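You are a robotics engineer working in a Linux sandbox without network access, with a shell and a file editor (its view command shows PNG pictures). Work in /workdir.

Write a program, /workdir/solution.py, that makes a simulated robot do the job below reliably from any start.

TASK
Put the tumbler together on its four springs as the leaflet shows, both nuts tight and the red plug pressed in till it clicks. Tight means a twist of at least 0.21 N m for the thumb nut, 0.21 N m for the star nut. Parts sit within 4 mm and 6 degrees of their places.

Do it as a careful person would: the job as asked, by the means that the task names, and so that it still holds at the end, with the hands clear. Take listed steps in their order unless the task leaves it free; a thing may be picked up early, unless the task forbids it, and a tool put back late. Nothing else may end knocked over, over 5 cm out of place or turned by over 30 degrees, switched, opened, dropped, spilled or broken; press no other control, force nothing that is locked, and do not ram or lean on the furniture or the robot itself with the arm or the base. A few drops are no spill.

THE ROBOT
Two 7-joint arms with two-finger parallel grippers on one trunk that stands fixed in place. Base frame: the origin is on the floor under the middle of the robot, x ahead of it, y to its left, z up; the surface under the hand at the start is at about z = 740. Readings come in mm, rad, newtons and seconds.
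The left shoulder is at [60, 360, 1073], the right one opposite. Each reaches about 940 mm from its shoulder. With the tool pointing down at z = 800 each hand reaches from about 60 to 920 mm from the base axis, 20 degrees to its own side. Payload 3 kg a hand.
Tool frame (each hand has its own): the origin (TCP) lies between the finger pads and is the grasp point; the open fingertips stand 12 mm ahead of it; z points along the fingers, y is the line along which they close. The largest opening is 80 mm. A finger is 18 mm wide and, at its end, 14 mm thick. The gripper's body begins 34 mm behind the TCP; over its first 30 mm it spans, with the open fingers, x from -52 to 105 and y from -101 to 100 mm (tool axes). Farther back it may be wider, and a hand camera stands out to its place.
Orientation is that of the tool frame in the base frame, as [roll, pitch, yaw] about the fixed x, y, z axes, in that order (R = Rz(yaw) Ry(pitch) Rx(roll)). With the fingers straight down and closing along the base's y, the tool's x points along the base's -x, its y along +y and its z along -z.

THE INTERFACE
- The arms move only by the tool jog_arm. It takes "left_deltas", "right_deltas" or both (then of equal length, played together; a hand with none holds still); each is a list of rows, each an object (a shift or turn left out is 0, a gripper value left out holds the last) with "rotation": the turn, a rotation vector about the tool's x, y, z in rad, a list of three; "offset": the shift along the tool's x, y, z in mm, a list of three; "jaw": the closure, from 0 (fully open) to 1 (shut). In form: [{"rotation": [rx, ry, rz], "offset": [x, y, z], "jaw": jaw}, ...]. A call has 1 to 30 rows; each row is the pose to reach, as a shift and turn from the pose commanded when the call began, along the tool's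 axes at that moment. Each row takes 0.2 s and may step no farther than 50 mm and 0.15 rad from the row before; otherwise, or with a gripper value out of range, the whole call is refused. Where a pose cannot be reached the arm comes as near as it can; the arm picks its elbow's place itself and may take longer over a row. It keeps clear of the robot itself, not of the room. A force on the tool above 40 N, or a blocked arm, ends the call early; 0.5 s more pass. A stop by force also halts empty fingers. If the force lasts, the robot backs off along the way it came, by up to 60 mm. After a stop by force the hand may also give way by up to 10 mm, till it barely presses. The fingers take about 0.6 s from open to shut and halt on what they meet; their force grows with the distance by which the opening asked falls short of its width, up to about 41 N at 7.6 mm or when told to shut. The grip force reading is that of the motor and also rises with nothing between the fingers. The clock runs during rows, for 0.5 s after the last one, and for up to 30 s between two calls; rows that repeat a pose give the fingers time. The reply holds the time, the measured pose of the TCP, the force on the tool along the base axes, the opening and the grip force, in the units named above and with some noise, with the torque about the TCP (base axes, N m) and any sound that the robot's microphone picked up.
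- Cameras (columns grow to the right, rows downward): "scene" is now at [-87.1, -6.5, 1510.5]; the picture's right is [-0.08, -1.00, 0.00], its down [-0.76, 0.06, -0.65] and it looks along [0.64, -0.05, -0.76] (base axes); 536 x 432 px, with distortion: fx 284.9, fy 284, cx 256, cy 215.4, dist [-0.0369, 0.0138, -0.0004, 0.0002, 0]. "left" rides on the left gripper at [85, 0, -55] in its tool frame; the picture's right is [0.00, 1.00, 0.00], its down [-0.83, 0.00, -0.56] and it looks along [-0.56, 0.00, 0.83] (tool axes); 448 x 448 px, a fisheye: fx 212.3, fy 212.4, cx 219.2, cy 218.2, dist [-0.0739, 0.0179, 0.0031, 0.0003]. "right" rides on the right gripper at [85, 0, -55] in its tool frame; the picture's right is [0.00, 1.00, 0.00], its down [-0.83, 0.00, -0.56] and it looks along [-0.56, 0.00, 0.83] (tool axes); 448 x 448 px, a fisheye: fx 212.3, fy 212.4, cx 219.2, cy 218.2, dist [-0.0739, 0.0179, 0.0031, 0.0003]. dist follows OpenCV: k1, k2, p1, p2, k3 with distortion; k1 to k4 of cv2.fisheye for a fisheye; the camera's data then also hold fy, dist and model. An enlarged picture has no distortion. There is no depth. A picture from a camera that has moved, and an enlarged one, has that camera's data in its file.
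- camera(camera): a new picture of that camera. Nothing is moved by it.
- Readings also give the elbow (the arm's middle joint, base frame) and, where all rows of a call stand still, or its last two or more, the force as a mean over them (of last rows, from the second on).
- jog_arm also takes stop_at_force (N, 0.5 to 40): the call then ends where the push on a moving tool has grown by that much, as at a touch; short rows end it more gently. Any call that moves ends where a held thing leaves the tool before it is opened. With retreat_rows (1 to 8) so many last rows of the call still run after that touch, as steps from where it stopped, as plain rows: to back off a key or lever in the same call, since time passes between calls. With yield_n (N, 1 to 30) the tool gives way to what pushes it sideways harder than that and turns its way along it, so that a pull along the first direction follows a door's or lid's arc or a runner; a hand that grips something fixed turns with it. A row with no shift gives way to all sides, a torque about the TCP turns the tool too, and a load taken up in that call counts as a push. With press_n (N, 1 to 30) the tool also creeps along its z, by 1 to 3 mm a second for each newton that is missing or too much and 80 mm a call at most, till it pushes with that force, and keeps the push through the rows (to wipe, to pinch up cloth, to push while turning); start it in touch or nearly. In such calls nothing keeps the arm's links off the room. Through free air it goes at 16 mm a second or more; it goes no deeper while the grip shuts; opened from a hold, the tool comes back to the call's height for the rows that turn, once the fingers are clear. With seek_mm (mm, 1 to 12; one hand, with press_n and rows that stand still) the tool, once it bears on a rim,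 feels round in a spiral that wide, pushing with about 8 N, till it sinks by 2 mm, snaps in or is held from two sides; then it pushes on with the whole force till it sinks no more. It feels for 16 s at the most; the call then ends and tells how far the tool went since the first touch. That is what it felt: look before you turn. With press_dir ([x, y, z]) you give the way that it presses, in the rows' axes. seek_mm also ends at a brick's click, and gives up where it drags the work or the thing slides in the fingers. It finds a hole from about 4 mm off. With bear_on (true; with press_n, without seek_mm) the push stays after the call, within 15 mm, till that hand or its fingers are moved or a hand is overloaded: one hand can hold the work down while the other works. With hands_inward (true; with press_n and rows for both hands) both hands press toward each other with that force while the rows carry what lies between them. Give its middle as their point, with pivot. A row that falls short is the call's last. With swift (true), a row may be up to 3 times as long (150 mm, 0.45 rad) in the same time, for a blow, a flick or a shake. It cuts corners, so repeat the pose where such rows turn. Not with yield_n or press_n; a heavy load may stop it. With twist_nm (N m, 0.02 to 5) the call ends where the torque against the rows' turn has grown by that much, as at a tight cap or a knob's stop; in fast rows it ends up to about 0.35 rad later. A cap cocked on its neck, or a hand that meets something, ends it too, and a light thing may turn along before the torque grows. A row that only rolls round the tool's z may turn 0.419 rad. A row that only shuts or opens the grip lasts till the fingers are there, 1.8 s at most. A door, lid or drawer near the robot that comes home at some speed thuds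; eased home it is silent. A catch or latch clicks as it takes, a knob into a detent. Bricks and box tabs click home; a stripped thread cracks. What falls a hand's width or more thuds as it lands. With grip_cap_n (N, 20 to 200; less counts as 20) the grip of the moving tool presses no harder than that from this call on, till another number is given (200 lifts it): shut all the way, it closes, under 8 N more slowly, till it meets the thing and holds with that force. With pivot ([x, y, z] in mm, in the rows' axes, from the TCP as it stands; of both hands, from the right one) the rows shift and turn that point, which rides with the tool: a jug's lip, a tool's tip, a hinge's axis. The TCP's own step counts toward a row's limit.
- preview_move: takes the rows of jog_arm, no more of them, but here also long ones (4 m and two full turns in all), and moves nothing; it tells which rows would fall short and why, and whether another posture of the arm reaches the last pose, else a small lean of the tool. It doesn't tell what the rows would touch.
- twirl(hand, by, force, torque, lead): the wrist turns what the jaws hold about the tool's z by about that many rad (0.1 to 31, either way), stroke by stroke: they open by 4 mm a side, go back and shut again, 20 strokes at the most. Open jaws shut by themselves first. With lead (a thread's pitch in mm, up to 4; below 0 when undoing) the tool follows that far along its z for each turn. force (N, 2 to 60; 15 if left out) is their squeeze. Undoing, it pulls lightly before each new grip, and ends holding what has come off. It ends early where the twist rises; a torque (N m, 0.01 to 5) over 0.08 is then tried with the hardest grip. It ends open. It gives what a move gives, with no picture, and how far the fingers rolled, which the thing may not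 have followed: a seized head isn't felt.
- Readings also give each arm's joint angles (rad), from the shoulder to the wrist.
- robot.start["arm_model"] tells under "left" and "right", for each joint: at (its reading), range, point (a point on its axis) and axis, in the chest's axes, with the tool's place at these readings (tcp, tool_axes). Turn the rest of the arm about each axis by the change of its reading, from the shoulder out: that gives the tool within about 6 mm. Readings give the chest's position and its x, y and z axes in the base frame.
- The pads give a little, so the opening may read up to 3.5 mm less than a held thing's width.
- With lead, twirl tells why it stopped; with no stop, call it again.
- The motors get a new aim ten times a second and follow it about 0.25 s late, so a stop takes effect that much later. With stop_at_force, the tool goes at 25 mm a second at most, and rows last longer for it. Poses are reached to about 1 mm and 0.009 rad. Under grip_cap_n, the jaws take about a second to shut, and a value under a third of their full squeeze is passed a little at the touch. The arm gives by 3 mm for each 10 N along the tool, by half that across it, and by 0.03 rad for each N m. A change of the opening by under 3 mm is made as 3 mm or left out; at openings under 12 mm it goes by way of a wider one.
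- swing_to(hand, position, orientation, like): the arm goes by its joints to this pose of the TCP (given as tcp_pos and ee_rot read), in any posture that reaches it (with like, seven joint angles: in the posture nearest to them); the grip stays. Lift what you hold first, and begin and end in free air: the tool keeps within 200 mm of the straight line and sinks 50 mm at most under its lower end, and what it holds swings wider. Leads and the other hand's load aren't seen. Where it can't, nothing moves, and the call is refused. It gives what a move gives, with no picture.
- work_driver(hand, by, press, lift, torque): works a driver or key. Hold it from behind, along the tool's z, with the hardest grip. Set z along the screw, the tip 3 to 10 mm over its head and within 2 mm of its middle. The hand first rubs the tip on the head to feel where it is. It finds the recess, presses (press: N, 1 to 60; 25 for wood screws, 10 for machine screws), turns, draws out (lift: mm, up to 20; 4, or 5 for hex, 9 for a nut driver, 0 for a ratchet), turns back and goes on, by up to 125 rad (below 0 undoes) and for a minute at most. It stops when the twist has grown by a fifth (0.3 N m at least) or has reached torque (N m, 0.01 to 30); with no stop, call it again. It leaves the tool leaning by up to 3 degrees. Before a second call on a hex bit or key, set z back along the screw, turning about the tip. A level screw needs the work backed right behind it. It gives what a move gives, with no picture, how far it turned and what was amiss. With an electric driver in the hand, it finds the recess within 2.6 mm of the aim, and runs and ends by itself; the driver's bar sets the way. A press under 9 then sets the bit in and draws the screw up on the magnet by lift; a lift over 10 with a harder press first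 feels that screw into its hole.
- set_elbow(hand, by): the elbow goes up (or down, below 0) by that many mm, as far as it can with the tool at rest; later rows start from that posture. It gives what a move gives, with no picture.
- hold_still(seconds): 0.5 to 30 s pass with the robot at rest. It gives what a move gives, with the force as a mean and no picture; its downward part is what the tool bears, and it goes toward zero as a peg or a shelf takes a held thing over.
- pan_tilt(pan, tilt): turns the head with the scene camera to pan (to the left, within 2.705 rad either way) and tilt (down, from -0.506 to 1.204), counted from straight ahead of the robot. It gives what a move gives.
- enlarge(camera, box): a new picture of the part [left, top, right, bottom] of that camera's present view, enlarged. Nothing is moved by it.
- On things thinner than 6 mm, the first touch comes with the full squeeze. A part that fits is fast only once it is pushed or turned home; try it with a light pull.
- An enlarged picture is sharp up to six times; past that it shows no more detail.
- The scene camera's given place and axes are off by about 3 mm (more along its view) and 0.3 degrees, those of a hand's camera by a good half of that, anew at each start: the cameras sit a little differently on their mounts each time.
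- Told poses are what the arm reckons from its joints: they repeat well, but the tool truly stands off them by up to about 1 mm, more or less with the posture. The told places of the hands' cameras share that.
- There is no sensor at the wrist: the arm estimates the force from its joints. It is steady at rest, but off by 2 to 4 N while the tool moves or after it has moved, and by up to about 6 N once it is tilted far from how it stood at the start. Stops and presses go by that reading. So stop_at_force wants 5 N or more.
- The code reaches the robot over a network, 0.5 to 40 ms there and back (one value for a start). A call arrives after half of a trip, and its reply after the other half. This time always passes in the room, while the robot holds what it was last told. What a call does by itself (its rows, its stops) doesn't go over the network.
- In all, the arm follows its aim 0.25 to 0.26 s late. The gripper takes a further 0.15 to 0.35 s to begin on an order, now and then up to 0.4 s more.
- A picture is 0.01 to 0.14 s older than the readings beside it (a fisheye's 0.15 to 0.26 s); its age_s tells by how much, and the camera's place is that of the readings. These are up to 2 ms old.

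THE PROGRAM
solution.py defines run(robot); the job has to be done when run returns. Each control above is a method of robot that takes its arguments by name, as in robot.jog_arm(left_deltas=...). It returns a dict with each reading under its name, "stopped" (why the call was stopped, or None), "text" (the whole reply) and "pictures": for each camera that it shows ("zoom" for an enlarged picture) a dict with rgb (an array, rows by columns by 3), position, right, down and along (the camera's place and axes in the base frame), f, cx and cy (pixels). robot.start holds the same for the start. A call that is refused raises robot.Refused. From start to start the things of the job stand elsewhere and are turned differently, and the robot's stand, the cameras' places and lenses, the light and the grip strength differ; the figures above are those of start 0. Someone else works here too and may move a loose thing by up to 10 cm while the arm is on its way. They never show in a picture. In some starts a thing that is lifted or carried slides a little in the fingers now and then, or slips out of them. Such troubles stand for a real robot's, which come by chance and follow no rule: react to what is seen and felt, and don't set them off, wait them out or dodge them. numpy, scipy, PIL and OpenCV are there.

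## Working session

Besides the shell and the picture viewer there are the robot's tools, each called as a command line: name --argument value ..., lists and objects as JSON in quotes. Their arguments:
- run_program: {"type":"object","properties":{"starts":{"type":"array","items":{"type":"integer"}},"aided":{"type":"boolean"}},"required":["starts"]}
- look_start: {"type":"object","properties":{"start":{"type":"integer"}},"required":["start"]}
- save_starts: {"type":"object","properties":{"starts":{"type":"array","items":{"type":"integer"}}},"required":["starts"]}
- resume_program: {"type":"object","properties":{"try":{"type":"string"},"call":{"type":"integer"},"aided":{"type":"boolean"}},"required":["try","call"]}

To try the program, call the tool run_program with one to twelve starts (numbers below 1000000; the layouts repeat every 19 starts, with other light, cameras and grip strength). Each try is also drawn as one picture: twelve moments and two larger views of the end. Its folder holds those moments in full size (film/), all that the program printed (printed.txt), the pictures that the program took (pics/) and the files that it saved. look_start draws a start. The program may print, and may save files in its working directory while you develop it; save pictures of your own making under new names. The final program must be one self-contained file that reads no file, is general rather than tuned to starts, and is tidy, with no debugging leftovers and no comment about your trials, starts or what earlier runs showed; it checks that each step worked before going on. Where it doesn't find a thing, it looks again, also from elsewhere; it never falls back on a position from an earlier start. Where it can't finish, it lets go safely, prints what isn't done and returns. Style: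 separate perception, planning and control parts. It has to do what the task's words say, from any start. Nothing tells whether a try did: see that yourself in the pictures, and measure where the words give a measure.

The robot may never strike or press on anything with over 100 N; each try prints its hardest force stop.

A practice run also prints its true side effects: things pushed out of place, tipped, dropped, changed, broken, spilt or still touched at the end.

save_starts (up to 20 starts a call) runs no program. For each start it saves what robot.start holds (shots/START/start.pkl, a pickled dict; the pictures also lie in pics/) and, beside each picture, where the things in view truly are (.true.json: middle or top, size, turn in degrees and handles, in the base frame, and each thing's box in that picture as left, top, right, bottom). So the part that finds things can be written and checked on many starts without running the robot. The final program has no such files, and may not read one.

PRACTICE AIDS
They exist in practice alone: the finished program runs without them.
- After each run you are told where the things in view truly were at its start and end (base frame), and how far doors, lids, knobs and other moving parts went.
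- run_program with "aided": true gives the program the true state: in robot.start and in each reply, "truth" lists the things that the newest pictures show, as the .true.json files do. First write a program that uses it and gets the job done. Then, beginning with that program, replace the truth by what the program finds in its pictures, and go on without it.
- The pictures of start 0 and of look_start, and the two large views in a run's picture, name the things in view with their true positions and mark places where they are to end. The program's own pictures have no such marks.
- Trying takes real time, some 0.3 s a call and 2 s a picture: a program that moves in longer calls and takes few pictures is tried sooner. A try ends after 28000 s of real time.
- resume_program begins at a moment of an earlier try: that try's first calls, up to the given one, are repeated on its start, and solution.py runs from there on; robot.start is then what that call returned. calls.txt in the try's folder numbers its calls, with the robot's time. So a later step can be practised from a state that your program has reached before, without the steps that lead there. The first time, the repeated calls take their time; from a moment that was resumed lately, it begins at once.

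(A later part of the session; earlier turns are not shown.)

```bash
cd /workdir; cat src/c_planning.py src/d_control.py
```

```text
# ---------------------------------------------------------------------------------------------
# Planning
# ---------------------------------------------------------------------------------------------

SIDES = {"left": 1, "right": -1}
SHOULDERS = {side: np.array([60.0, 360.0 * sign, 1073.0]) for side, sign in SIDES.items()}
FULL_STRETCH = 714.0             # from the shoulder to the middle of the wrist
WRIST_RANGE = (-3.648, 2.077)    # of the last joint
WIDEST_OPENING = 80.0
MARGINS = (0, 2, 4, 8, 14, 24)
YAWS = np.radians(np.arange(-300, 300, 5.0))
# Ways to take a part: the hand's roll and pitch, and how far the TCP stands ahead of, beside and above its
# usual place. Where it stands beside, the jaws open wider and one of them sweeps the part in.
UPRIGHT = ((0.0, 0.0, 0.0, 0.0, 0.0),)
PITCHES = np.radians([0, -8, 8, -16, 16, -22, 24, -28, 32, 40])
LEANING = tuple(itertools.product(np.radians([0, -5, 5]), PITCHES, (0.0, -5.0, 5.0), (0.0,), (0.0,)))
SWEEPING = tuple(itertools.product((0.0,), PITCHES, (0.0, -5.0, 5.0), (-12.0, 12.0, -22.0, 22.0), (0.0,)))
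BY_THE_TOP = tuple(way[:4] + (7.0,) for way in LEANING)


def wrist_of(side, poses):
    up = axes_of(poses)[..., 2]
    flange = poses[..., :3] + 207 * up
    back = SHOULDERS[side] - flange
    back -= up * np.sum(back * up, -1, keepdims=True)
    return flange + 88 * back / np.linalg.norm(back, axis=-1, keepdims=True)


def stretch(side, poses):
    return np.linalg.norm(wrist_of(side, poses) - SHOULDERS[side], axis=-1)


def bearing(side, poses):
    return np.arctan2(poses[..., 1] - SHOULDERS[side][1], poses[..., 0] - SHOULDERS[side][0])


def yaw_with(side, pose, wrist_angle):
    """The hand's yaw at this place and angle of the last joint."""
    return bearing(side, pose) + SIDES[side] * wrist_angle


def wrist_allows(side, poses):
    angle = SIDES[side] * (poses[..., 5] - bearing(side, poses))
    slack = 0.2 + np.abs(poses[..., 3:5]).sum(-1)
    return (angle > WRIST_RANGE[0] + slack) & (angle < WRIST_RANGE[1] - slack)


def elbow_up(side, pose, joints):
    """Roughly the joint angles that hold the hand at this pose with the whole arm in one upright plane."""
    toward = bearing(side, pose)
    return [-SIDES[side] * toward, joints[1] * np.cos(joints[2]), 0.0, joints[3], 0.0, joints[5],
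            SIDES[side] * (pose[5] - toward)]


def within_reach(side, pose):
    """The pose, drawn toward the shoulder as far as the arm's length demands."""
    pose = pose.copy()
    for _ in range(3):
        pose[:2] -= max(0.0, stretch(side, pose) - FULL_STRETCH) * heading(bearing(side, pose))
    return pose


def box_shell(low, high, step=9.0):
    """Points on the sides and the bottom of a box."""
    points = np.array(list(itertools.product(*(np.linspace(a, b, int(np.ceil((b - a) / step)) + 1)
                                               for a, b in zip(low, high)))))
    return points[np.isclose(points, low).any(1) | np.isclose(points, high)[:, :2].any(1)]


HAND_BODY = np.vstack([box_shell((-21, -101, 34), (21, 101, 60)), box_shell((-26, -101, 60), (26, 101, 105)),
                       box_shell((28, -19, 43), (52, 19, 80)), box_shell((-35, 20, 105), (35, 92, 150)),
                       box_shell((-100, -14, 48), (-72, 14, 83)), box_shell((-111, -14, 60), (-26, 14, 72)),
                       *(ring(46, z, count=28)(None)[0] for z in range(105, 240, 12))])


def hand_points(opening, load=None):
    """The hand's hull in its own frame, with that of the part that it holds."""
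    inner = opening / 2
    finger = np.vstack([box_shell((-9, inner, -12), (9, inner + 14, 5), 5),
                        box_shell((-11, inner, 5), (11, inner + 24, 34), 6)])
    hull = [HAND_BODY, finger, finger * [1, -1, 1]]
    if load is not None:
        hull += [place(load.pose, circle(pose_at(), share * load.part.radius)) for share in (0.1, 0.55, 1.0)]
    return np.vstack(hull)


def forearm_points(side, poses):
    """The underside of the wrist and forearm, which bulges inward. The elbow stands higher than this takes it to."""
    wrist = wrist_of(side, poses)
    along = SHOULDERS[side] - wrist
    along /= np.linalg.norm(along, axis=-1, keepdims=True)
    inward = np.cross([0, 0, SIDES[side]], along)
    back, aside = np.array(list(itertools.product([-55, -45, *range(-25, 300, 25)], np.linspace(-55, 125, 10)))).T
    points = wrist[:, None] + back[:, None] * along[:, None] + aside[:, None] * inward[:, None]
    points[..., 2] -= np.sqrt(55 ** 2 - np.minimum(back, 0) ** 2)
    return points


class Relief:
    """The tops of everything that a hand must stay clear of."""

    def __init__(self, table, clutter, things):
        self.table = table
        clutter = ndimage.minimum_filter(clutter, 3)     # carving makes everything a cell too wide
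        self.tops = np.where(clutter > 0, table + clutter, 0).astype(np.float32)
        for thing in things:
            distance = distances_from(thing.pose)
            for radius, top in thing.part.bulk:
                np.maximum(self.tops, thing.pose[2] + top, out=self.tops, where=distance <= radius + CELL / 2)
        self.grown = {margin: min(margin, 16) + cv2.dilate(
            self.tops, cv2.getStructuringElement(cv2.MORPH_ELLIPSE, (int(2 * margin / CELL) + 1,) * 2))
            for margin in MARGINS}

    def headroom(self, points, margin):
        return (points[..., 2] - self.grown[margin][cells_of(points)]).min(-1)

    def lift_needed(self, side, poses, hull):
        """How far each pose has to be raised for the hand and the arm to be well clear."""
        points = hull @ np.swapaxes(axes_of(poses), 1, 2) + poses[:, None, :3]
        room = np.minimum(self.headroom(points, MARGINS[-1]), self.headroom(forearm_points(side, poses), MARGINS[-1]))
        return np.maximum(0, -np.minimum(room, points[..., 2].min(-1) - self.table - 20))

    def tightness(self, side, poses, hull):
        """From 1 for a pose with room to spare to infinity for one that collides, there or on the way down."""
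        points = hull @ np.swapaxes(axes_of(poses), 1, 2) + poses[:, None, :3]
        free = ((points[:, :len(HAND_BODY), 2].min(-1) > self.table + 6)
                & (self.headroom(forearm_points(side, poses), 8) >= 0))
        tightness = np.full(len(poses), np.inf)
        for margin in MARGINS[:-1]:
            free[free] = self.headroom(points[free], margin) >= 0
            tightness[free] = 15 / (margin + 1)
        return tightness


class World:
    """What is known of the table: the loose parts, the tumbler so far and the height of all else."""

    def __init__(self, table):
        self.table = table
        self.clutter = np.full(GRID.shape[:2], TALLEST, np.float32)
        self.loose = []
        self.base = None
        self.done = 0            # the number of steps

    def on_base(self, thing):
        return Thing(thing.part, compose(self.base, thing.pose))

    def cover(self):
        """The uppermost of the wide parts, in the base's frame."""
        return [thing for thing in (Thing(BASE, pose_at()), *STEPS[:self.done]) if thing.part.radius > 40][-1]

    def relief(self, without=None, stage=0):
        """The table as it is, or as it will be after more steps."""
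        stage = max(stage, self.done)
        things = [thing for thing in self.loose if thing is not without and TURN_OF[thing.part] >= stage]
        if self.base is not None:
            pegs = [Thing(PEG, pose_at(*at)) for at in PEGS]
            things += [self.on_base(thing) for thing in [Thing(BASE, pose_at()), *pegs, *STEPS[:stage]]]
        return Relief(self.table, self.clutter, things)


def opening_for(part):
    return part.grip_width + (14 if part.grip_width > 10 else 20)


def cruise_height(relief, side, start, goal, hull):
    """The lowest height at which the hand can go straight from above the start to above the goal."""
    z = max(start[2], goal[2])
    count = 2 + int(max(apart(start, goal) / 15, np.abs(goal - start)[3:].max() / 0.12))
    return z + relief.lift_needed(side, np.linspace(at_height(start, z), at_height(goal, z), count), hull).max()


def plan_view(relief, side, now, target, distance, hull, mount):
    """A pose from which the hand's camera looks down on the target, as steeply as can be."""
    poses, costs = [], []
    for short in (0, 30, 70, 120):
        eye = target[:3] + np.r_[-short * heading(bearing(side, target)), distance]
        poses += [np.r_[eye - place(pose_at(yaw=yaw), mount.origin), 0, 0, yaw] for yaw in YAWS[::2]]
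        costs += [short / 8] * len(YAWS[::2])
    poses = np.array(poses)
    lifts = relief.lift_needed(side, poses, hull)
    poses[:, 2] += lifts
    costs += lifts / 25 + 0.4 * np.abs(poses[:, 5] - now[5]) + np.maximum(0, stretch(side, poses) - 680) / 25
    costs[~wrist_allows(side, poses) | (stretch(side, poses) > FULL_STRETCH - 4)] = np.inf
    if np.isinf(costs.min()):
        raise Failure(f"the {side} hand cannot get a view of a part")
    return poses[costs.argmin()]


@dataclass
class Grasp:
    cost: float = np.inf
    side: str = None
    pose: np.ndarray = None
    opening: float = 0.0


def grasp_poses(thing, way):
    """The poses of the hand, one for every yaw, that take the thing in this way."""
    part, (roll, pitch, ahead, aside, above) = thing.part, way
    tip = 12 * np.cos(pitch) + 9 * abs(np.sin(pitch)) + (opening_for(part) / 2 + 10) * abs(np.sin(roll))
    z = thing.pose[2] + max(part.grip_z + above, tip + 1.2)
    return np.array([pose_at(*(thing.pose[:2] + ahead * heading(yaw) + (aside + rim) * heading(yaw + np.pi / 2)),
                             z, roll, pitch, yaw) for yaw in YAWS for rim in {part.grip_aside, -part.grip_aside}])


def plan_grasp(relief, thing, ways, yaws, goal=None):
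    """The best grasp with one of the hands; yaws tells for each of these how it is turned now.

    With a goal, the wrist must also be able to turn the part to it.
    """
    best = Grasp()
    for way, side in itertools.product(ways, yaws):
        opening = min(opening_for(thing.part) + 2 * abs(way[3]), WIDEST_OPENING)
        poses = grasp_poses(thing, way)
        length = stretch(side, poses)
        costs = (np.abs(way) @ [12, 2, 0.2, 0.1, 0.3] + length / 300 + np.maximum(0, length - 690) / 10
                 + 0.1 * np.abs(poses[:, 5] - yaws[side]))
        usable = wrist_allows(side, poses) & (length < FULL_STRETCH) & (costs + 1 < best.cost)
        if goal is not None:
            landings = poses + (goal - thing.pose)
            landings[:, 5] = nearest_angle(landings[:, 5], yaw_with(side, goal, np.mean(WRIST_RANGE)))
            usable &= wrist_allows(side, landings - pose_at(yaw=0.1)) & wrist_allows(side, landings + pose_at(yaw=0.1))
        if usable.any() and opening / 2 - abs(way[3]) > thing.part.grip_width / 2 + 2.5:
            costs = costs[usable] + relief.tightness(side, poses[usable], hand_points(opening))
            if costs.min() < best.cost:
                best = Grasp(costs.min(), side, poses[usable][costs.argmin()], opening)
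    return best


def ways_for(part):
    """A sweeping finger would topple a tall part."""
    return LEANING + (SWEEPING if part.height < 20 else BY_THE_TOP if part is SPRING else ())


def hand_poses(load, target):
    """The poses of the hand that bring its load to the target, in all the turns that fit there."""
    period = load.part.period if load.part is LID else np.pi / 2 if load.part is PLATE else np.radians(10)
    turns = period * np.arange(-np.ceil(9 / period), np.ceil(9 / period) + 1)
    return np.array([compose(target + pose_at(yaw=turn), invert(load.pose)) for turn in turns])


def plan_mounting(side, now, load, target, across=None):
    """The hand's pose with its load at the target. With across, the jaws close across that direction."""
    poses = hand_poses(load, target)
    costs = 0.3 * np.abs(poses[:, 5] - now[5]) + np.maximum(0, stretch(side, poses) - 620) / 30
    if across is not None:
        costs += 10 * np.abs(np.sin(poses[:, 5] - across))
    costs[~wrist_allows(side, poses) | (stretch(side, poses) > FULL_STRETCH)] = np.inf
    if np.isinf(costs.min()):
        raise Mishap(f"the {side} hand cannot turn the {load.part.name} to its place")
    return poses[costs.argmin()]


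def plan_parking(world, side, now, load, fitters):
    """The hand's pose for putting its load on a free spot, where one of the fitters can take it upright."""
    relief, later = world.relief(), world.relief(stage=TURN_OF[load.part])
    room = CELL * ndimage.distance_transform_edt(relief.tops == 0)[::10, ::10]
    spots = GRID[::10, ::10][(room > load.part.radius + 35) & (GRID[::10, ::10, 0] > 360)]
    hull = hand_points(opening_for(load.part), load)
    for spot in sorted(spots, key=lambda spot: apart(spot, now) + 0.5 * apart(spot, world.base)):
        target = pose_at(*spot, world.table)
        takers = {fitter: 0.0 for fitter in fitters if stretch(fitter, raised(target, 20)) < 670}
        if not takers or apart(spot, world.base) < 150 + load.part.radius:
            continue
        poses = hand_poses(load, target)
        poses = poses[wrist_allows(side, poses) & (stretch(side, poses) < 690)]
        poses = poses[relief.tightness(side, poses, hull) < 2]
        if len(poses) and plan_grasp(later, Thing(load.part, target), UPRIGHT, takers).cost < 4:
            return poses[np.argmin(np.abs(poses[:, 5] - now[5]))]
    raise Failure(f"there is no free spot for the {load.part.name}")


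# ---------------------------------------------------------------------------------------------
# Control
# ---------------------------------------------------------------------------------------------

TOOL_AXES = np.diag([-1.0, 1.0, -1.0])    # of the robot's tool frame, in the hand's frame
SWING_HEIGHT = 350.0                      # above the table, for moves that do not keep to a straight line


def eased(demand):
    """Shares of a move, one a row, that start and end softly; demand is its length in full rows."""
    for count in itertools.count(1):
        speeds = np.minimum(np.minimum(np.arange(count), np.arange(count)[::-1]) + 1, 3)
        if speeds.max() / speeds.sum() * demand <= 1:
            return np.cumsum(speeds) / speeds.sum()


class Arm:
    """One arm, with its gripper and its camera."""

    def __init__(self, robot, side):
        self.robot, self.side, self.readings = robot, side, robot.start
        self.aim = self.pose
        self.lens = robot.start["pictures"][side]
        axes = axes_of(self.aim)
        self.mount = Mount((np.array(self.lens["position"]) - self.aim[:3]) @ axes,
                           np.array([self.lens[name] for name in ("right", "down", "along")]) @ axes)
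        self.table_tint = None
        self.inspected = None    # the loose part that it last looked down on, and from where
        self.load = None         # the part in the jaws, with its pose in the hand's frame
        self.first_sight = None  # that pose as the camera saw it at the grasp

    def read(self, name):
        return np.array(self.readings[f"{self.side}_{name}"], float)

    @property
    def pose(self):
        axes = Rotation.from_euler("xyz", self.read("ee_rot")).as_matrix() @ TOOL_AXES
        pose = np.r_[self.read("tcp_pos"), Rotation.from_matrix(axes).as_euler("xyz")]
        pose[5] = nearest_angle(pose[5], yaw_with(self.side, pose, self.read("joint angles")[6]))
        return pose

    @property
    def gap(self):
        return float(self.read("finger_gap"))

    @property
    def hull(self):
        return hand_points(self.gap, self.load)

    def jog(self, rows, **options):
        self.readings = self.robot.jog_arm(**{f"{self.side}_deltas": rows}, **options)

    def follow(self, path, **options):
        """Goes through the poses, one a row. Tells whether it was stopped."""
        axes = axes_of(self.aim) @ TOOL_AXES
        self.jog([{"offset": ((pose - self.aim)[:3] @ axes).tolist(),
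                   "rotation": Rotation.from_matrix(axes.T @ axes_of(pose) @ TOOL_AXES).as_rotvec().tolist()}
                  for pose in path], **options)
        stopped = bool(self.readings["stopped"])
        self.aim = self.pose if stopped or "out of reach" in self.readings["text"] else path[-1]
        if self.load is not None and ("left the tool" in str(self.readings["stopped"])
                                      or self.gap < 0.5 * self.load.part.grip_width):
            lost, self.load = self.load, None
            raise Mishap(f"the {lost.part.name} slipped out of the fingers")
        return stopped

    def move(self, goal, step=45.0, **options):
        """Goes straight to the goal by at most step a row. Tells whether it was stopped."""
        def demand(end):
            return max(np.linalg.norm((end - self.aim)[:3]) / step, np.linalg.norm((end - self.aim)[3:]) / 0.13)

        calls = int(np.ceil(max(demand(goal) / 27, np.linalg.norm((goal - self.aim)[3:]) / 2.9, 1)))
        for end in np.linspace(self.aim, goal, 1 + calls)[1:]:
            path = [within_reach(self.side, self.aim + share * (end - self.aim)) for share in eased(demand(end))]
            if self.follow(path[:30], **options):
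                return True
        return False

    def go(self, goal):
        """Moves through free air and checks that it arrived."""
        if np.abs((goal - self.aim) * [1, 1, 1, 100, 100, 100]).max() < 0.2:
            return
        for _ in range(2):
            if self.move(goal, 45.0 if self.load is None else 35.0):
                raise Mishap(f"the {self.side} hand met something: {self.readings['stopped']}")
            miss = np.abs(self.pose - within_reach(self.side, goal))
            if miss[:3].max() < 5 and miss[3:].max() < 0.05:
                return
        raise Mishap(f"the {self.side} hand cannot get where it should")

    def travel(self, relief, goal):
        """Goes up, across and down to the goal."""
        if abs(self.read("joint angles")[2]) > (0.9 if self.load is None else 2.0):
            self.move(at_height(self.aim, max(self.aim[2], relief.table + SWING_HEIGHT)))
            self.straighten()
        z = cruise_height(relief, self.side, self.aim, goal, self.hull)
        for pose in (at_height(self.aim, z), at_height(goal, z), goal):
            self.go(pose)

    def straighten(self):
        """Brings the elbow back on top. Left alone it drifts round till the shoulder is at its stop."""
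        try:
            self.readings = self.robot.swing_to(
                hand=self.side, position=self.read("tcp_pos").tolist(), orientation=self.read("ee_rot").tolist(),
                like=elbow_up(self.side, self.pose, self.read("joint angles")))
        except self.robot.Refused:
            self.readings = self.robot.set_elbow(hand=self.side, by=200)
        self.aim = self.pose

    def settle(self, goal):
        """Comes down to the goal, always the same way, till the load or TCP stands right above its place."""
        point = np.zeros(3) if self.load is None else self.load.pose[:3]
        aim = goal.copy()
        for _ in range(3):
            self.go(aim + pose_at(-2, -2, 10))
            self.follow([aim + pose_at(-1, -1, 5), aim, aim])
            miss = (place(self.pose, point) - place(goal, point))[:2]
            if np.linalg.norm(miss) < 0.4:
                break
            aim = aim - 0.6 * pose_at(*miss)

    def lower(self, z, step=2.5, force=6.0):
        """Feels its way down to z and gives the height reached. A second try sorts out a false touch."""
        goal = at_height(self.aim, z)
        for _ in range(3):
            before = self.pose[2]
            if not self.move(goal, step, stop_at_force=force) or self.pose[2] < z + 2.5 or before - self.pose[2] < 1:
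                break
        return self.pose[2]

    def open(self, gap):
        self.load = None
        self.jog([{"jaw": float(np.clip(1 - gap / WIDEST_OPENING, 0, 1))}])

    def squeeze(self, force):
        self.jog([{"jaw": 1.0}], grip_cap_n=force)

    def twirl(self, by, torque):
        """Turns the nut between the jaws. Gives the turn and whether the twist ended it."""
        self.readings = self.robot.twirl(hand=self.side, by=by, force=15, torque=torque)
        self.aim = self.pose
        return abs(self.readings.get("fingers rolled", 0.0)), bool(self.readings["stopped"])

    def rest(self):
        self.readings = self.robot.hold_still(seconds=0.5)

    def look_round(self):
        self.rest()
        return View(self.robot.camera(camera=self.side)["pictures"][self.side], self.pose, self.mount)

    def look_at(self, centre, radius):
        """An enlarged view of what lies within the radius of this point."""
        self.rest()
        whole = View(self.lens, self.pose, self.mount)
        middle = np.array([self.lens["cx"], self.lens["cy"]])
        pixel = whole.project(centre[:3])
        half = np.clip(radius * whole.scale(centre[:3]), 38, 125)
        while np.linalg.norm(np.abs(pixel - middle) + half) > 205:
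            pixel = middle + 0.95 * (pixel - middle)
        box = np.round(np.r_[pixel - half, pixel + half]).astype(int).tolist()
        return View(self.robot.enlarge(camera=self.side, box=box)["pictures"]["zoom"], self.pose, self.mount)
```

```bash
cd /workdir; cat src/e_job.py
```

```text
# ---------------------------------------------------------------------------------------------
# The job
# ---------------------------------------------------------------------------------------------

NOMINAL_TABLE = 740.0
HOVER = 100.0            # above a grasp
PLAIN = 0.33             # the least score of a part that is really there
EASY = 6.5               # the highest cost of a grasp that leaves room to spare
SURVEY_SHIFTS = ((0, 0), (-50, 90), (-50, -90))
SEARCH = [np.zeros(2)] + [reach * heading(k * np.pi / 3 + reach) for reach in (1.3, 2.6) for k in (0, 3, 1, 4, 2, 5)]
NUT_TURNS = 6.0
WRENCH_HEIGHT = {THUMB_NUT: 21.7, STAR_NUT: 22.0}    # of the TCP above the nut's seat, clear of the rod's tip
TIGHT = 0.33             # N m; a little more, and the plate starts to lift out of the springs


class Job:
    def __init__(self, robot):
        self.arms = {side: Arm(robot, side) for side in SIDES}
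        self.world = World(NOMINAL_TABLE)
        self.doubted = []
        self.survey_views = None

    def run(self):
        self.retry("find the base", self.measure_base, look_first=True)
        for step in STEPS:
            self.retry(f"fit the {step.part.name}", self.fit_next)

    def retry(self, aim, action, look_first=False):
        for attempt in range(6):
            try:
                if attempt or look_first:
                    self.empty_hands()
                    self.survey(SURVEY_SHIFTS[attempt // 2])
                return action()
            except Mishap as mishap:
                print(f"While trying to {aim}: {mishap}.")
        raise Failure(f"could not {aim}")

    # Sharing the room between the arms

    def park(self, arm):
        spot = pose_at(560, 560 * SIDES[arm.side], self.world.table + 360)
        if apart(arm.aim, spot) > 1:
            arm.travel(self.world.relief(), spot + pose_at(yaw=np.clip(arm.aim[5], -1.2, 1.2)))

    def other(self, arm):
        return next(other for other in self.arms.values() if other is not arm)

    def send(self, arm, goal):
        self.park(self.other(arm))
        arm.travel(self.world.relief(), goal)

    def nearest_arm(self, pose):
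        return self.arms[min(SIDES, key=lambda side: stretch(side, pose_at(*pose[:3])))]

    def fitters(self):
        """The sides whose arms reach the top of the tumbler."""
        return [side for side in SIDES if stretch(side, pose_at(*self.world.base[:2], self.world.table + 270)) < 700]

    def empty_hands(self):
        for arm in self.arms.values():
            if arm.load is not None:
                self.put_aside(arm)

    # Looking

    def survey(self, shift=(0, 0)):
        """Maps the table from four places and finds the parts that are still loose."""
        world, views = self.world, []
        for arm in self.arms.values():
            arm.move(at_height(arm.aim, max(arm.aim[2], world.table + 330)))
            arm.open(WIDEST_OPENING)
        for side, arm in self.arms.items():
            for x, yaw in ((480, 0), (730, -SIDES[side] * np.pi)):
                self.send(arm, pose_at(x + shift[0], 190 * SIDES[side] - 40 + shift[1], world.table + 330, yaw=yaw))
                views.append(arm.look_round())
            arm.table_tint = table_tint(views[-2], world.table)
        tints = [table_tint(view, world.table) for view in views]
        self.survey_views = views, tints
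        heights = carve(views, tints, world.table)
        cover = world.cover()
        wanted = [(cover.part, world.table + cover.pose[2])] + [(step.part, world.table) for step in STEPS[world.done:]]
        tumbler, *loose = identify(views, tints, footprints(heights), wanted, self.doubted)
        if world.base is None:
            if tumbler is None:
                raise Mishap("the base is not to be seen")
            world.base = tumbler.pose
        elif tumbler is not None and apart(tumbler.pose, world.base) > 15:
            world.base[:2] = tumbler.pose[:2]
        world.loose = [thing for thing in loose if thing is not None]
        for thing in [Thing(BASE, world.base), *world.loose]:
            erase(heights, thing)
        world.clutter = heights
        self.refine_base()

    def refine_base(self):
        """Corrects the base's pose by a close look at the widest part on top."""
        world = self.world
        cover = world.on_base(world.cover())
        view = self.look_down_on(self.nearest_arm(cover.pose), raised(cover.pose, cover.part.bulk[0][1] + 12), 90)
        pose, score = locate([view], cover.part, cover.pose, 18)
        if score < PLAIN and not world.done:
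            world.base = None
            raise Mishap("the base is not where it was seen")
        if score >= PLAIN and apart(pose, world.base) > 1:
            world.base[:2] = pose[:2]
            world.base[5] = pose[5] if cover.part is BASE else world.base[5]

    def look_down_on(self, arm, centre, radius):
        """A view from straight above, in which a round part shows without bias."""
        self.send(arm, plan_view(self.world.relief(), arm.side, arm.aim, centre, max(115, 1.9 * radius), arm.hull,
                                 arm.mount))
        return arm.look_at(centre, radius)

    def measure_base(self):
        """Finds the table's height by touch, calibrates both cameras on the pegs and reads the label."""
        world = self.world
        arm, top = self.nearest_arm(world.base), world.table + BASE.height
        arm.squeeze(20)
        self.send(arm, pose_at(*world.base[:2], top + 45, yaw=arm.aim[5]))
        touch = arm.lower(top, step=1.5) - 12
        arm.go(at_height(arm.aim, top + 45))
        if abs(touch - top) > 10:
            raise Mishap("the base is not under the hand")
        world.table = world.base[2] = touch - BASE.height
        world.base = self.calibrate(arm)
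        self.calibrate(self.other(arm))
        self.survey()
        world.base[5] = filler_side(*self.survey_views, world.base)

    def calibrate(self, arm):
        """Finds where the arm's camera truly sits. Gives the base's pose as it sees it."""
        world, views = self.world, []
        arm.open(WIDEST_OPENING)
        wrist_angles = np.linspace(WRIST_RANGE[0] + 0.45, WRIST_RANGE[1] - 0.45, 4)
        for height, angles in ((205, wrist_angles[::-1]), (115, wrist_angles)):
            for angle in angles:
                pose = pose_at(*world.base[:2], world.table + height, yaw=yaw_with(arm.side, world.base, angle))
                pose[:2] -= max(0, stretch(arm.side, pose) - 690) * heading(bearing(arm.side, pose))
                self.send(arm, pose)
                views.append(arm.look_at(raised(world.base, PEG_TOP), 62))
        solved = calibrate(views, world.base)
        if solved is None:
            world.base = None
            raise Mishap(f"the {arm.side} camera does not see the pegs")
        arm.mount, base = solved
        return base

    # Picking up and putting aside

    def best_grasp(self, sides, thing, ways, stage=0):
        goal = self.world.base if thing.part is LID and ways == UPRIGHT else None
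        return plan_grasp(self.world.relief(thing, stage), thing, ways, {s: self.arms[s].aim[5] for s in sides}, goal)

    def clear_the_way(self):
        """Moves those loose parts that the next step would put out of the hands' reach."""
        for thing in list(self.world.loose):
            def cost(stage):
                return self.best_grasp(SIDES, thing, ways_for(thing.part), stage).cost

            turn, done = TURN_OF[thing.part], self.world.done
            if done < turn and cost(turn) > EASY and min(cost(turn), cost(done + 1)) > cost(done) + 1:
                self.shift(thing)

    def shift(self, thing):
        """Takes a part in whatever way there is room for, and puts it where it can be taken upright."""
        side = self.best_grasp(SIDES, thing, ways_for(thing.part)).side
        if side is None:
            raise Mishap(f"no hand can get at the {thing.part.name}")
        self.pick(self.arms[side], thing, ways_for(thing.part))
        return self.put_aside(self.arms[side])

    def fetch(self, part):
        """Takes the part upright with an arm that can fit it, and gives that arm."""
        things = [thing for thing in self.world.loose if thing.part is part]
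        if not things:
            raise Mishap(f"the {part.name} is not to be seen")
        thing = min(things, key=lambda thing: self.best_grasp(SIDES, thing, ways_for(part)).cost)
        for _ in range(3):
            self.inspect(thing)
            grasp = self.best_grasp(self.fitters(), thing, UPRIGHT)
            if grasp.cost < EASY:
                self.pick(self.arms[grasp.side], thing, UPRIGHT)
                return self.arms[grasp.side]
            thing = self.shift(thing)
        raise Mishap(f"the {part.name} cannot be taken upright")

    def inspect(self, thing, arm=None):
        """Measures a loose part's pose from straight above, unless that hand has just done so."""
        part = thing.part
        arm = arm or self.arms[self.best_grasp(SIDES, thing, ways_for(part)).side or self.nearest_arm(thing.pose).side]
        if arm.inspected == (thing, arm.aim.tobytes()):
            return
        view = self.look_down_on(arm, raised(thing.pose, part.bulk[0][1]), part.radius + 20)
        pose, score = locate([view], part, thing.pose, 12)
        if score < PLAIN or tint_error(view, part, pose, arm.table_tint) > 2:
            self.doubted.append(thing)
            raise Mishap(f"the {part.name} is not where it was seen")
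        thing.pose, arm.inspected = pose, (thing, arm.aim.tobytes())

    def pick(self, arm, thing, ways):
        part = thing.part
        self.inspect(thing, arm)
        grasp = self.best_grasp([arm.side], thing, ways)
        if grasp.side is None:
            raise Mishap(f"the {arm.side} hand cannot get at the {part.name}")
        arm.open(grasp.opening)
        self.send(arm, raised(grasp.pose, HOVER))
        view = arm.look_at(raised(thing.pose, part.bulk[0][1]), part.radius + 18)
        again, score = locate([view], part, thing.pose, 10)
        if score < PLAIN - 0.1 or apart(again, thing.pose) > 5:
            raise Mishap(f"the {part.name} has been moved")
        if arm.lower(grasp.pose[2] + 14, step=5, force=8) < grasp.pose[2] + 17:
            arm.settle(raised(grasp.pose, 4))
            arm.lower(grasp.pose[2], force=8)
        blocked = arm.pose[2] > grasp.pose[2] + 2.5
        if not blocked:
            arm.squeeze(part.squeeze)
        if blocked or not -4.5 < arm.gap - part.grip_width < 2.5:
            arm.open(grasp.opening)
            arm.go(raised(grasp.pose, HOVER))
            raise Mishap(f"the fingers missed the {part.name}")
        self.world.loose.remove(thing)
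        arm.load = Thing(part, compose(invert(arm.pose), thing.pose))
        arm.load.pose[1] = part.grip_aside * np.sign(arm.load.pose[1]) + part.grip_z * -np.sin(arm.pose[3])
        arm.first_sight = self.sight_load(arm, arm.load.pose)
        arm.go(raised(arm.aim, 25))

    def sight_load(self, arm, guess):
        """The pose of the load in the hand's frame, as the hand's camera sees it."""
        part = arm.load.part
        view = arm.look_at(compose(arm.pose, raised(arm.load.pose, part.bulk[0][1])), part.radius + 12)
        return fit([View(view.picture, pose_at(), arm.mount)], part.edges, guess, pose_at(3, 0, 3, pitch=0.1))[0]

    def check_load(self, arm):
        """Allows for a slide of the load in the fingers."""
        sight = self.sight_load(arm, arm.first_sight)
        slide = sight - arm.first_sight

    def put_aside(self, arm):
        load = arm.load
        goal = plan_parking(self.world, arm.side, arm.aim, load, self.fitters())
        self.send(arm, raised(goal, 25))
        self.check_load(arm)
        arm.lower(goal[2] - 1)
        thing = Thing(load.part, pose_at(*place(arm.pose, load.pose[:3])[:2], self.world.table,
                                         yaw=arm.pose[5] + load.pose[5]))
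        self.let_go(arm)
        self.world.loose.append(thing)
        return thing

    def let_go(self, arm):
        arm.open(max(arm.gap + 12, 24))
        arm.go(raised(arm.aim, HOVER))

    # Fitting

    def fit_next(self):
        world = self.world
        part = STEPS[world.done].part
        ways_to_fit = {SPRING: self.fit_spring, PLATE: self.fit_plate, THUMB_NUT: self.fit_nut,
                       STAR_NUT: self.fit_nut, PLUG: self.fit_plug}
        self.clear_the_way()
        arm = self.fetch(part)
        seat = ways_to_fit.get(part, self.fit_on_rod)(arm, world.on_base(STEPS[world.done]).pose)
        self.confirm(arm, Thing(part, seat))
        world.done += 1

    def confirm(self, arm, thing):
        """Checks by a slanting view, in which a wrong height shows too, that the part sits in its place."""
        part = thing.part
        view = arm.look_at(raised(thing.pose, part.bulk[0][1]), part.radius + 15)
        pose, score = locate([view], part, thing.pose, 6)
        if score < PLAIN - 0.1 or apart(pose, thing.pose) > 4:
            raise Mishap(f"the {part.name} does not sit in its place")

    def aim_at(self, arm, edges, pose, z, name):
        """The true pose of a peg, rod or hole whose rim is z above the given pose."""
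        view = self.look_down_on(arm, raised(pose, z), 20)
        pose, score = fit([view], edges, pose, pose_at(6, 6), coarse=0.5)
        if score < PLAIN:
            raise Mishap(f"the {name} is not where it was")
        return pose

    def insert(self, arm, seat, meets, ends, play=2.0, across=None):
        """Lowers the load over its seat, from where its foot meets the rim to where it ends."""
        for shift in SEARCH:
            self.check_load(arm)
            hand = plan_mounting(arm.side, arm.aim, arm.load, seat, across) + pose_at(*shift)
            above_foot = hand[2] - seat[2]
            self.send(arm, at_height(hand, meets + above_foot + 30))
            arm.settle(at_height(hand, meets + above_foot + 4))
            if arm.lower(ends + above_foot - 1) < ends + above_foot + play:
                return
            arm.go(at_height(arm.aim, meets + above_foot + 30))
        raise Mishap(f"the {arm.load.part.name} does not go on")

    def fit_spring(self, arm, seat):
        peg = self.aim_at(arm, PEG.edges, at_height(seat, self.world.table), PEG_TOP, "peg")
        seat = at_height(peg, seat[2])
        self.insert(arm, seat, peg[2] + PEG_TOP, seat[2])
        self.let_go(arm)
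        return seat

    def fit_plate(self, arm, seat):
        world = self.world
        self.find_plate_pegs(arm)
        view = self.look_down_on(arm, world.base + pose_at(*-40 * heading(arm.aim[5]), BASE.height), 110)
        base, score = fit([view], BASE.edges[:1], world.base, pose_at(6, 6))
        if score < PLAIN - 0.1 or apart(base, world.base) > 4.5:
            raise Mishap("the base is not where it was")
        self.insert(arm, seat, world.table + BASE.height + SPRING.height, seat[2])
        self.let_go(arm)
        return seat

    def find_plate_pegs(self, arm):
        """The pegs are under the plate, so the other hand looks at it from below."""
        world, watcher, sign = self.world, self.other(arm), SIDES[arm.side]
        shown = pose_at(540, 60 * sign, world.table + 340, yaw=-sign * np.pi / 2)
        self.send(arm, shown)
        watcher.open(WIDEST_OPENING)
        spot = pose_at(540, -74 * sign, world.table + 190, pitch=np.radians(-50), yaw=sign * np.pi / 2)
        watcher.travel(world.relief(), raised(spot, world.relief().lift_needed(watcher.side, spot[None], watcher.hull)[0]))
        turns = []
        for turn in (0.0, 0.35, 0.7):
            arm.go(shown + pose_at(yaw=sign * turn))
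            plate = compose(arm.pose, arm.load.pose)
            view = watcher.look_at(plate, 70)
            plate = fit([view], PLATE_UNDERSIDE[:1], plate, pose_at(4, 4, 4))[0]
            plate = fit([view], PLATE_UNDERSIDE[1:], plate, pose_at(yaw=np.pi / 4))[0]
            turns.append(nearest_angle(plate[5] - arm.pose[5], turns[0] if turns else 0.0, np.pi / 2))
        arm.go(shown)
        watcher.go(watcher.aim - pose_at(y=60 * sign))
        self.park(watcher)
        if np.median(np.abs(turns - np.median(turns))) > 0.025:
            raise Mishap("the plate's pegs cannot be made out")
        arm.load.pose[5] = np.median(turns)

    def over_rod(self, arm, seat):
        """Finds the rod. Gives the seat right under its tip, and the tip's height."""
        plate = self.world.on_base(STEPS[TURN_OF[PLATE]]).pose
        plate = self.aim_at(arm, ROD_EDGES, plate, ROD_TOP, "rod")
        return at_height(plate, seat[2]), plate[2] + ROD_TOP

    def fit_on_rod(self, arm, seat):
        """Lowers the part as far as the palm clears the rod; it slides the rest of the way."""
        seat, tip = self.over_rod(arm, seat)
        self.insert(arm, seat, tip, max(seat[2], tip - 31.5 + arm.load.pose[2]))
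        self.let_go(arm)
        return seat

    def fit_nut(self, arm, seat):
        seat, tip = self.over_rod(arm, seat)
        nut = arm.load.part
        self.insert(arm, seat, tip, seat[2] + 4, play=5)
        arm.open(nut.grip_width + 10)
        arm.go(at_height(arm.aim, seat[2] + WRENCH_HEIGHT[nut]))
        turned = 0.0
        while turned < 2 * np.pi * (NUT_TURNS + 4):
            rolled, resisted = arm.twirl(np.clip(2 * np.pi * (NUT_TURNS + 0.3) - turned, 4, 20), 0.25)
            turned += max(rolled, 1.0)
            if (resisted or turned > 2 * np.pi * NUT_TURNS) and self.tighten(arm, nut, seat):
                arm.go(raised(arm.aim, HOVER))
                return seat
        arm.go(raised(arm.aim, HOVER))
        raise Failure(f"the {nut.name} does not get tight")

    def tighten(self, arm, nut, seat):
        """Turns in small steps with the hardest grip, and tells whether the twist reached TIGHT.

        Each move leaves another error in the twist's reading, so readings are averaged.
        """
        def nudge():
            arm.follow([arm.aim - pose_at(yaw=0.02)] * 2)
            return arm.read("torque")[2], arm.read("force")[2]

        arm.open(nut.grip_width + 14)
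        arm.go(pose_at(*seat[:2], seat[2] + WRENCH_HEIGHT[nut], yaw=arm.aim[5] if wrist_allows(
            arm.side, arm.aim - pose_at(yaw=1.2)) else arm.aim[5] + 1.3))
        idle = np.mean([nudge() for _ in range(8)], 0)
        arm.squeeze(200)
        felt, tight = [], False
        while not tight and len(felt) < 45:
            felt.append(nudge() - idle)
            twist, lift = np.mean(felt[-10:], 0)[0], np.mean(felt[-4:], 0)[1]
            tight = len(felt) >= 12 and (twist > TIGHT or twist > 0.75 * TIGHT and lift > 2.5)
        arm.follow([arm.aim + pose_at(yaw=0.04)] * 2)
        arm.open(nut.grip_width + 14)
        return tight

    def fit_plug(self, arm, seat):
        lid = self.world.on_base(STEPS[TURN_OF[LID]]).pose
        hole = self.aim_at(arm, FILLER_EDGES, at_height(seat, lid[2]), 9.5, "filler hole")
        seat = at_height(hole, seat[2])
        self.insert(arm, seat, seat[2] + 6, seat[2] + 1, across=lid[5])
        touch, idle = arm.aim, arm.read("force")[2]
        clicked = "snap" in str(arm.readings.get("heard"))
        while not clicked and arm.read("force")[2] - idle < 32 and touch[2] - arm.aim[2] < 16:
            stopped = arm.follow([raised(arm.aim, -1.2)] * 2)
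            clicked = any(sound in str(arm.readings.get("heard")) for sound in ("snap", "click"))
            if stopped:
                break
        arm.move(at_height(touch, arm.pose[2]), step=4)
        if not clicked:
            arm.go(raised(touch, 40))
            raise Mishap("the plug does not click")
        self.let_go(arm)
        return seat

    def finish(self):
        """Puts down what the hands still hold and takes them clear."""
        try:
            self.empty_hands()
            for arm in self.arms.values():
                self.park(arm)
        except (Failure, Mishap) as trouble:
            print(f"The hands could not be cleared: {trouble}.")


def run(robot):
    job = Job(robot)
    try:
        job.run()
    except (Failure, robot.Refused) as trouble:
        print(f"Stopped: {trouble}. Not fitted: {', '.join(step.part.name for step in STEPS[job.world.done:])}.")
    else:
        print("The tumbler is put together.")
    job.finish()
```

```bash
cd /workdir; cat dev/p2.py dev/debug.py dev/build.py; ls runs | tail -30
```

```text
np.set_printoptions(precision=0, suppress=True, linewidth=220)
def run(robot):
    import pickle
    log = open('log.txt', 'w'); pics = []
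    T = {t['name']: t for t in robot.start['truth'] if 'centre' in t}
    names = [n for n in ('thumb nut', 'filler plug', 'star nut', 'clamp washer') if n in T]
    def room(n): return min(apart(T[n]['centre'], T[m]['centre']) for m in ('tumbler base', 'shaker plate', 'tumbler bowl')) - max(0, T[n]['centre'][0] - 740) * 3
    name = max(names, key=room); part = {'thumb nut': THUMB_NUT, 'filler plug': PLUG, 'star nut': STAR_NUT, 'clamp washer': CLAMP_WASHER}[name]
    c = np.array(T[name]['centre']); arm = Arm(robot, 'left' if c[1] > 0 else 'right')
    big = min(('tumbler base', 'shaker plate', 'tumbler bowl'), key=lambda m: apart(T[m]['centre'], c)); d = np.array(T[big]['centre']) - c
    yaw = nearest_angle(np.arctan2(d[1], d[0]), yaw_with(arm.side, c, -0.8))
    def st():
        arm.rest(); v = arm.look_at(compose(arm.pose, pose_at(z=-8)), 30); r = robot.camera(camera=arm.side)
        t = next((t for t in r['truth'] if t['name'] == name), None)
        if t is None: return None
        pics.append((v.picture, arm.mount.origin, arm.mount.axes, arm.pose, t))
        print(arm.pose, arm.gap, place(invert(arm.pose), t['centre']), t['tilt'], t['yaw'], file=log); return t
    out = ''
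    arm.open(50); arm.move(pose_at(*c[:2], 900, yaw=yaw))
    for k in range(5):
        home = pose_at(*c[:2], 740 + part.grip_z, yaw=yaw)
        arm.move(raised(home, 40)); arm.lower(home[2], 5); arm.squeeze(part.squeeze); t = st(); a = place(invert(arm.pose), t['centre'])
        for g in (raised(home, 25), raised(home, 130), raised(home, 130) + pose_at(-80, 0), raised(home, 130), raised(home, 25)):
            arm.move(g, 35); t = st()
            if arm.gap < 15: out += f' DROP@{arm.pose[2] - home[2]:.0f}/tilt{t and t["tilt"]}'; break
            b = place(invert(arm.pose), t['centre'])
            if np.abs(b - a).max() > 1.6 or t['tilt'] > 3: out += f' slide{b - a}/{t["tilt"]}'; a = b
        if arm.gap > 15: arm.lower(home[2])
        arm.open(50); arm.move(raised(home, 100)); t = st()
        if t is None or t['tilt'] > 20: break
        c = np.array(t['centre']); out += ' .'
    print(name, out); pickle.dump(pics, open('pics.pkl', 'wb'))
# ======================= development only =======================
import pickle, sys, time, traceback
np.set_printoptions(precision=2, suppress=True, linewidth=220)
STOP_AFTER = 99
NAMES = {'tumbler base': 'base', 'coil spring': 'spring', 'shaker plate': 'plate', 'tumbler bowl': 'bowl', 'tumbler lid': 'lid', 'filler plug': 'plug'}
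class Dbg:
    n = 0; truth = []; recs = []; log = None; t0 = time.time(); tiles = []; job = None; last = None; surveys = []
def L(*a):
    print(f'#{Dbg.n}', *a, file=Dbg.log, flush=True)
def caller(skip=('fit', 'locate', 'fit_', 'call', 'jog', 'follow', 'move', 'go', 'travel', 'rest', 'w', '<listcomp>', 'locate_')):
    f = sys._getframe(2); out = []
    while f and len(out) < 3:
        if f.f_code.co_name not in skip: out.append(f.f_code.co_name)
        f = f.f_back
    return out
class Proxy:
    def __init__(s, robot): s.robot = robot; s.start = robot.start; s.Refused = robot.Refused
    def __getattr__(s, name):
        def call(**k):
            r = getattr(s.robot, name)(**k); Dbg.n += 1
            if 'truth' in r and name in ('camera', 'enlarge'):
                Dbg.truth = [dict(t, name=NAMES.get(t['name'], t['name'])) for t in r['truth'] if 'centre' in t]
            if name in ('jog_arm', 'twirl', 'swing_to', 'set_elbow'):
                h = k.get('hand') or ('left' if 'left_deltas' in k else 'right'); Dbg.last = r
                keys = ('clock', 'left_', 'right_', 'chest', 'head', 'left joints', 'right joints', 'stops so far')
                ex = ' | '.join(l for l in r['text'].split('\n') if l and not l.startswith(keys)).replace("the force on the tool changed by as much as was asked; the commanded pose now lies on the row's line, as far along as the tool got", "TOUCH")
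                L('  .', '<'.join(caller()), h[0], f"t={r['clock']:.0f}", r[h + '_tcp_pos'], np.array(r[h + '_ee_rot']), 'q', np.array(r[h + '_joint angles'])[[0, 1, 2, 6]], 'F', r[h + '_force'], 'Tz', r[h + '_torque'][2], 'gap', r[h + '_finger_gap'], ex)
                if 'left the tool' in ex: L('SLIP', '<'.join(caller()), r[h + '_tcp_pos'])
                if 'out of reach' in ex or 'short' in ex: L('SHORT', ex[:200])
            return r
        return call
def ename(edges):
    for k, v in globals().items():
        if isinstance(v, Part) and any(e in v.edges for e in edges): return k
        if k.endswith(('_EDGES', '_UNDERSIDE')) and any(e in v for e in edges): return k
def overlay(view, edges, pose, text, size=300):
    im = view.picture['rgb']; k = size / im.shape[0]
    im = cv2.resize(im, None, fx=k, fy=k, interpolation=cv2.INTER_AREA).copy()
    for u in (view.project(trace(edges, pose, view.origin)[0]) + .5) * k - .5:
        if abs(u).max() < 1e4: cv2.circle(im, (int(u[0] * 8), int(u[1] * 8)), 5, (0, 255, 0), -1, cv2.LINE_AA, 3)
    cv2.putText(im, text, (2, 12), 0, .42, (255, 255, 0), 1, cv2.LINE_AA)
    return im[:size, :size]
_fit = fit
def fit(views, edges, guess, span, *a, **k):
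    pose, score = _fit(views, edges, guess, span, *a, **k)
    v = views[0]; c = caller()
    if v.picture.get('model') != 'fisheye' and c[0] != 'calibrate':
        n = ename(edges); part = globals()[n]; tr = ''
        if isinstance(part, Part):
            w = pose if v.hand.any() else compose(next(a for a in Dbg.job.arms.values() if a.load).pose, pose)
            T = [t for t in Dbg.truth if t['name'] == part.name]
            if T:
                t = min(T, key=lambda t: apart(t['centre'], w)); mid = place(w, [0, 0, part.height / 2])
                tr = f"err {mid - t['centre']} yaw {np.degrees(w[5]):.0f}/{t['yaw']:.0f} tilt {t['tilt']}"
                if not v.hand.any(): tr += f" inhand {place(invert(next(a for a in Dbg.job.arms.values() if a.load).pose), t['centre'])}"
        L('FIT', n, '<'.join(c), pose, 'd', pose - guess, f's={score:.2f}', tr)
        Dbg.recs.append(dict(n=Dbg.n, name=n, by=c, pic=v.picture, hand=v.hand, mount=(v.mount.origin, v.mount.axes), guess=np.array(guess), span=span, pose=pose.copy(), score=score, truth=Dbg.truth, held=[(a.pose, a.load.pose.copy(), a.gap) for a in Dbg.job.arms.values() if a.load]))
        tile = overlay(v, edges, pose, f'{Dbg.n} {n} {c[0]} {score:.2f}')
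        if Dbg.tiles and Dbg.tiles[-1][0] == Dbg.n: Dbg.tiles.pop()
        Dbg.tiles.append((Dbg.n, tile))
    return pose, score
_tint = tint_error
def tint_error(view, part, pose, tint):
    e = _tint(view, part, pose, tint)
    if caller()[0] == 'inspect': L('TINT', part.name, f'{e:.2f}')
    return e
def wrap(cls, name, after=None):
    f = getattr(cls, name)
    def w(self, *a, **k):
        L('>>', name, *[x.name if isinstance(x, Part) else x.side if isinstance(x, Arm) else (x.part.name, x.pose) if isinstance(x, Thing) else '' for x in a], f'real {time.time() - Dbg.t0:.0f}')
        try: r = f(self, *a, **k)
        except Mishap as m: L('MISHAP', name, m); raise
        if after: after(self, r, *a)
        return r
    setattr(cls, name, w)
def after_survey(job, r, *a):
    w = job.world; L('base', w.base, ' '.join(f'{t.part.name[:5]}({t.pose[0]:.0f},{t.pose[1]:.0f})' for t in w.loose))
    Dbg.surveys.append(dict(views=[(v.picture, v.hand, v.mount.origin, v.mount.axes) for v in job.survey_views[0]], table=w.table, base=w.base.copy(), clutter=w.clutter, loose=[(t.part.name, t.pose.copy()) for t in w.loose], n=Dbg.n))
class Enough(Exception): pass
def after_fit(job, r):
    L('STATE', ' '.join(f"{t['name']}:{t['centre']}/{t['yaw']:.0f}/{t['tilt']}" for t in Dbg.truth if t['centre'][2] > 775 and apart(t['centre'], job.world.base) < 70))
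    if job.world.done >= STOP_AFTER: raise Enough
wrap(Job, 'survey', after_survey); wrap(Job, 'fit_next', after_fit)
wrap(Job, 'calibrate', lambda job, r, arm: L('mount', arm.mount.origin, 'base', job.world.base, 'table', job.world.table))
for _n in ('pick', 'put_aside', 'insert', 'tighten', 'shift'): wrap(Job, _n)
def after_base(job, r):
    L('BASE', job.world.base, np.degrees(job.world.base[5]), [(t['centre'], t['yaw']) for t in Dbg.truth if t['name'] == 'base'])
    if STOP_AFTER == 0: raise Enough
wrap(Job, 'measure_base', after_base)
_init = Job.__init__
def _i(self, robot): _init(self, robot); Dbg.job = self
Job.__init__ = _i
_run = run
def run(robot):
    Dbg.log = open('log.txt', 'w'); Dbg.t0 = time.time()
    try: _run(Proxy(robot))
    except Enough: print('enough')
    except Exception: L(traceback.format_exc()); print(traceback.format_exc()[-700:])
    print(f'calls {Dbg.n} real {time.time() - Dbg.t0:.0f} fitted {Dbg.job.world.done}')
    pickle.dump(dict(recs=Dbg.recs, surveys=Dbg.surveys), open('dbg.pkl', 'wb'))
    T = [t for _, t in Dbg.tiles]
    for i in range(0, len(T), 24):
        t = T[i:i + 24]; t += [np.zeros_like(t[0])] * (-len(t) % 6)
        cv2.imwrite(f'fits{i // 24}.jpg', np.vstack([np.hstack(t[j:j + 6]) for j in range(0, len(t), 6)])[..., ::-1], [1, 92])
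import glob,sys
src=''.join(open(f).read() for f in sorted(glob.glob('/workdir/src/*.py')))
open('/workdir/dev/sol.py','w').write(src)
if len(sys.argv)>1:
    extra='' if sys.argv[1]=='final' else ''.join('\n\n'+open(f'/workdir/dev/{n}.py').read() for n in sys.argv[1:])
    open('/workdir/solution.py','w').write(src.rstrip('\n')+'\n'+extra)
019_start28
019_start29
019_start30
019_start31
019_start32
019_start33
019_start34
019_start35
019_start36
019_start37
020_start21
021_start38
021_start39
021_start40
021_start41
021_start42
021_start43
022_start38
023_start38
024_start39
024_start40
024_start41
024_start42
024_start43
024_start44
024_start45
024_start46
025_start42
026_start44
027_start42
```

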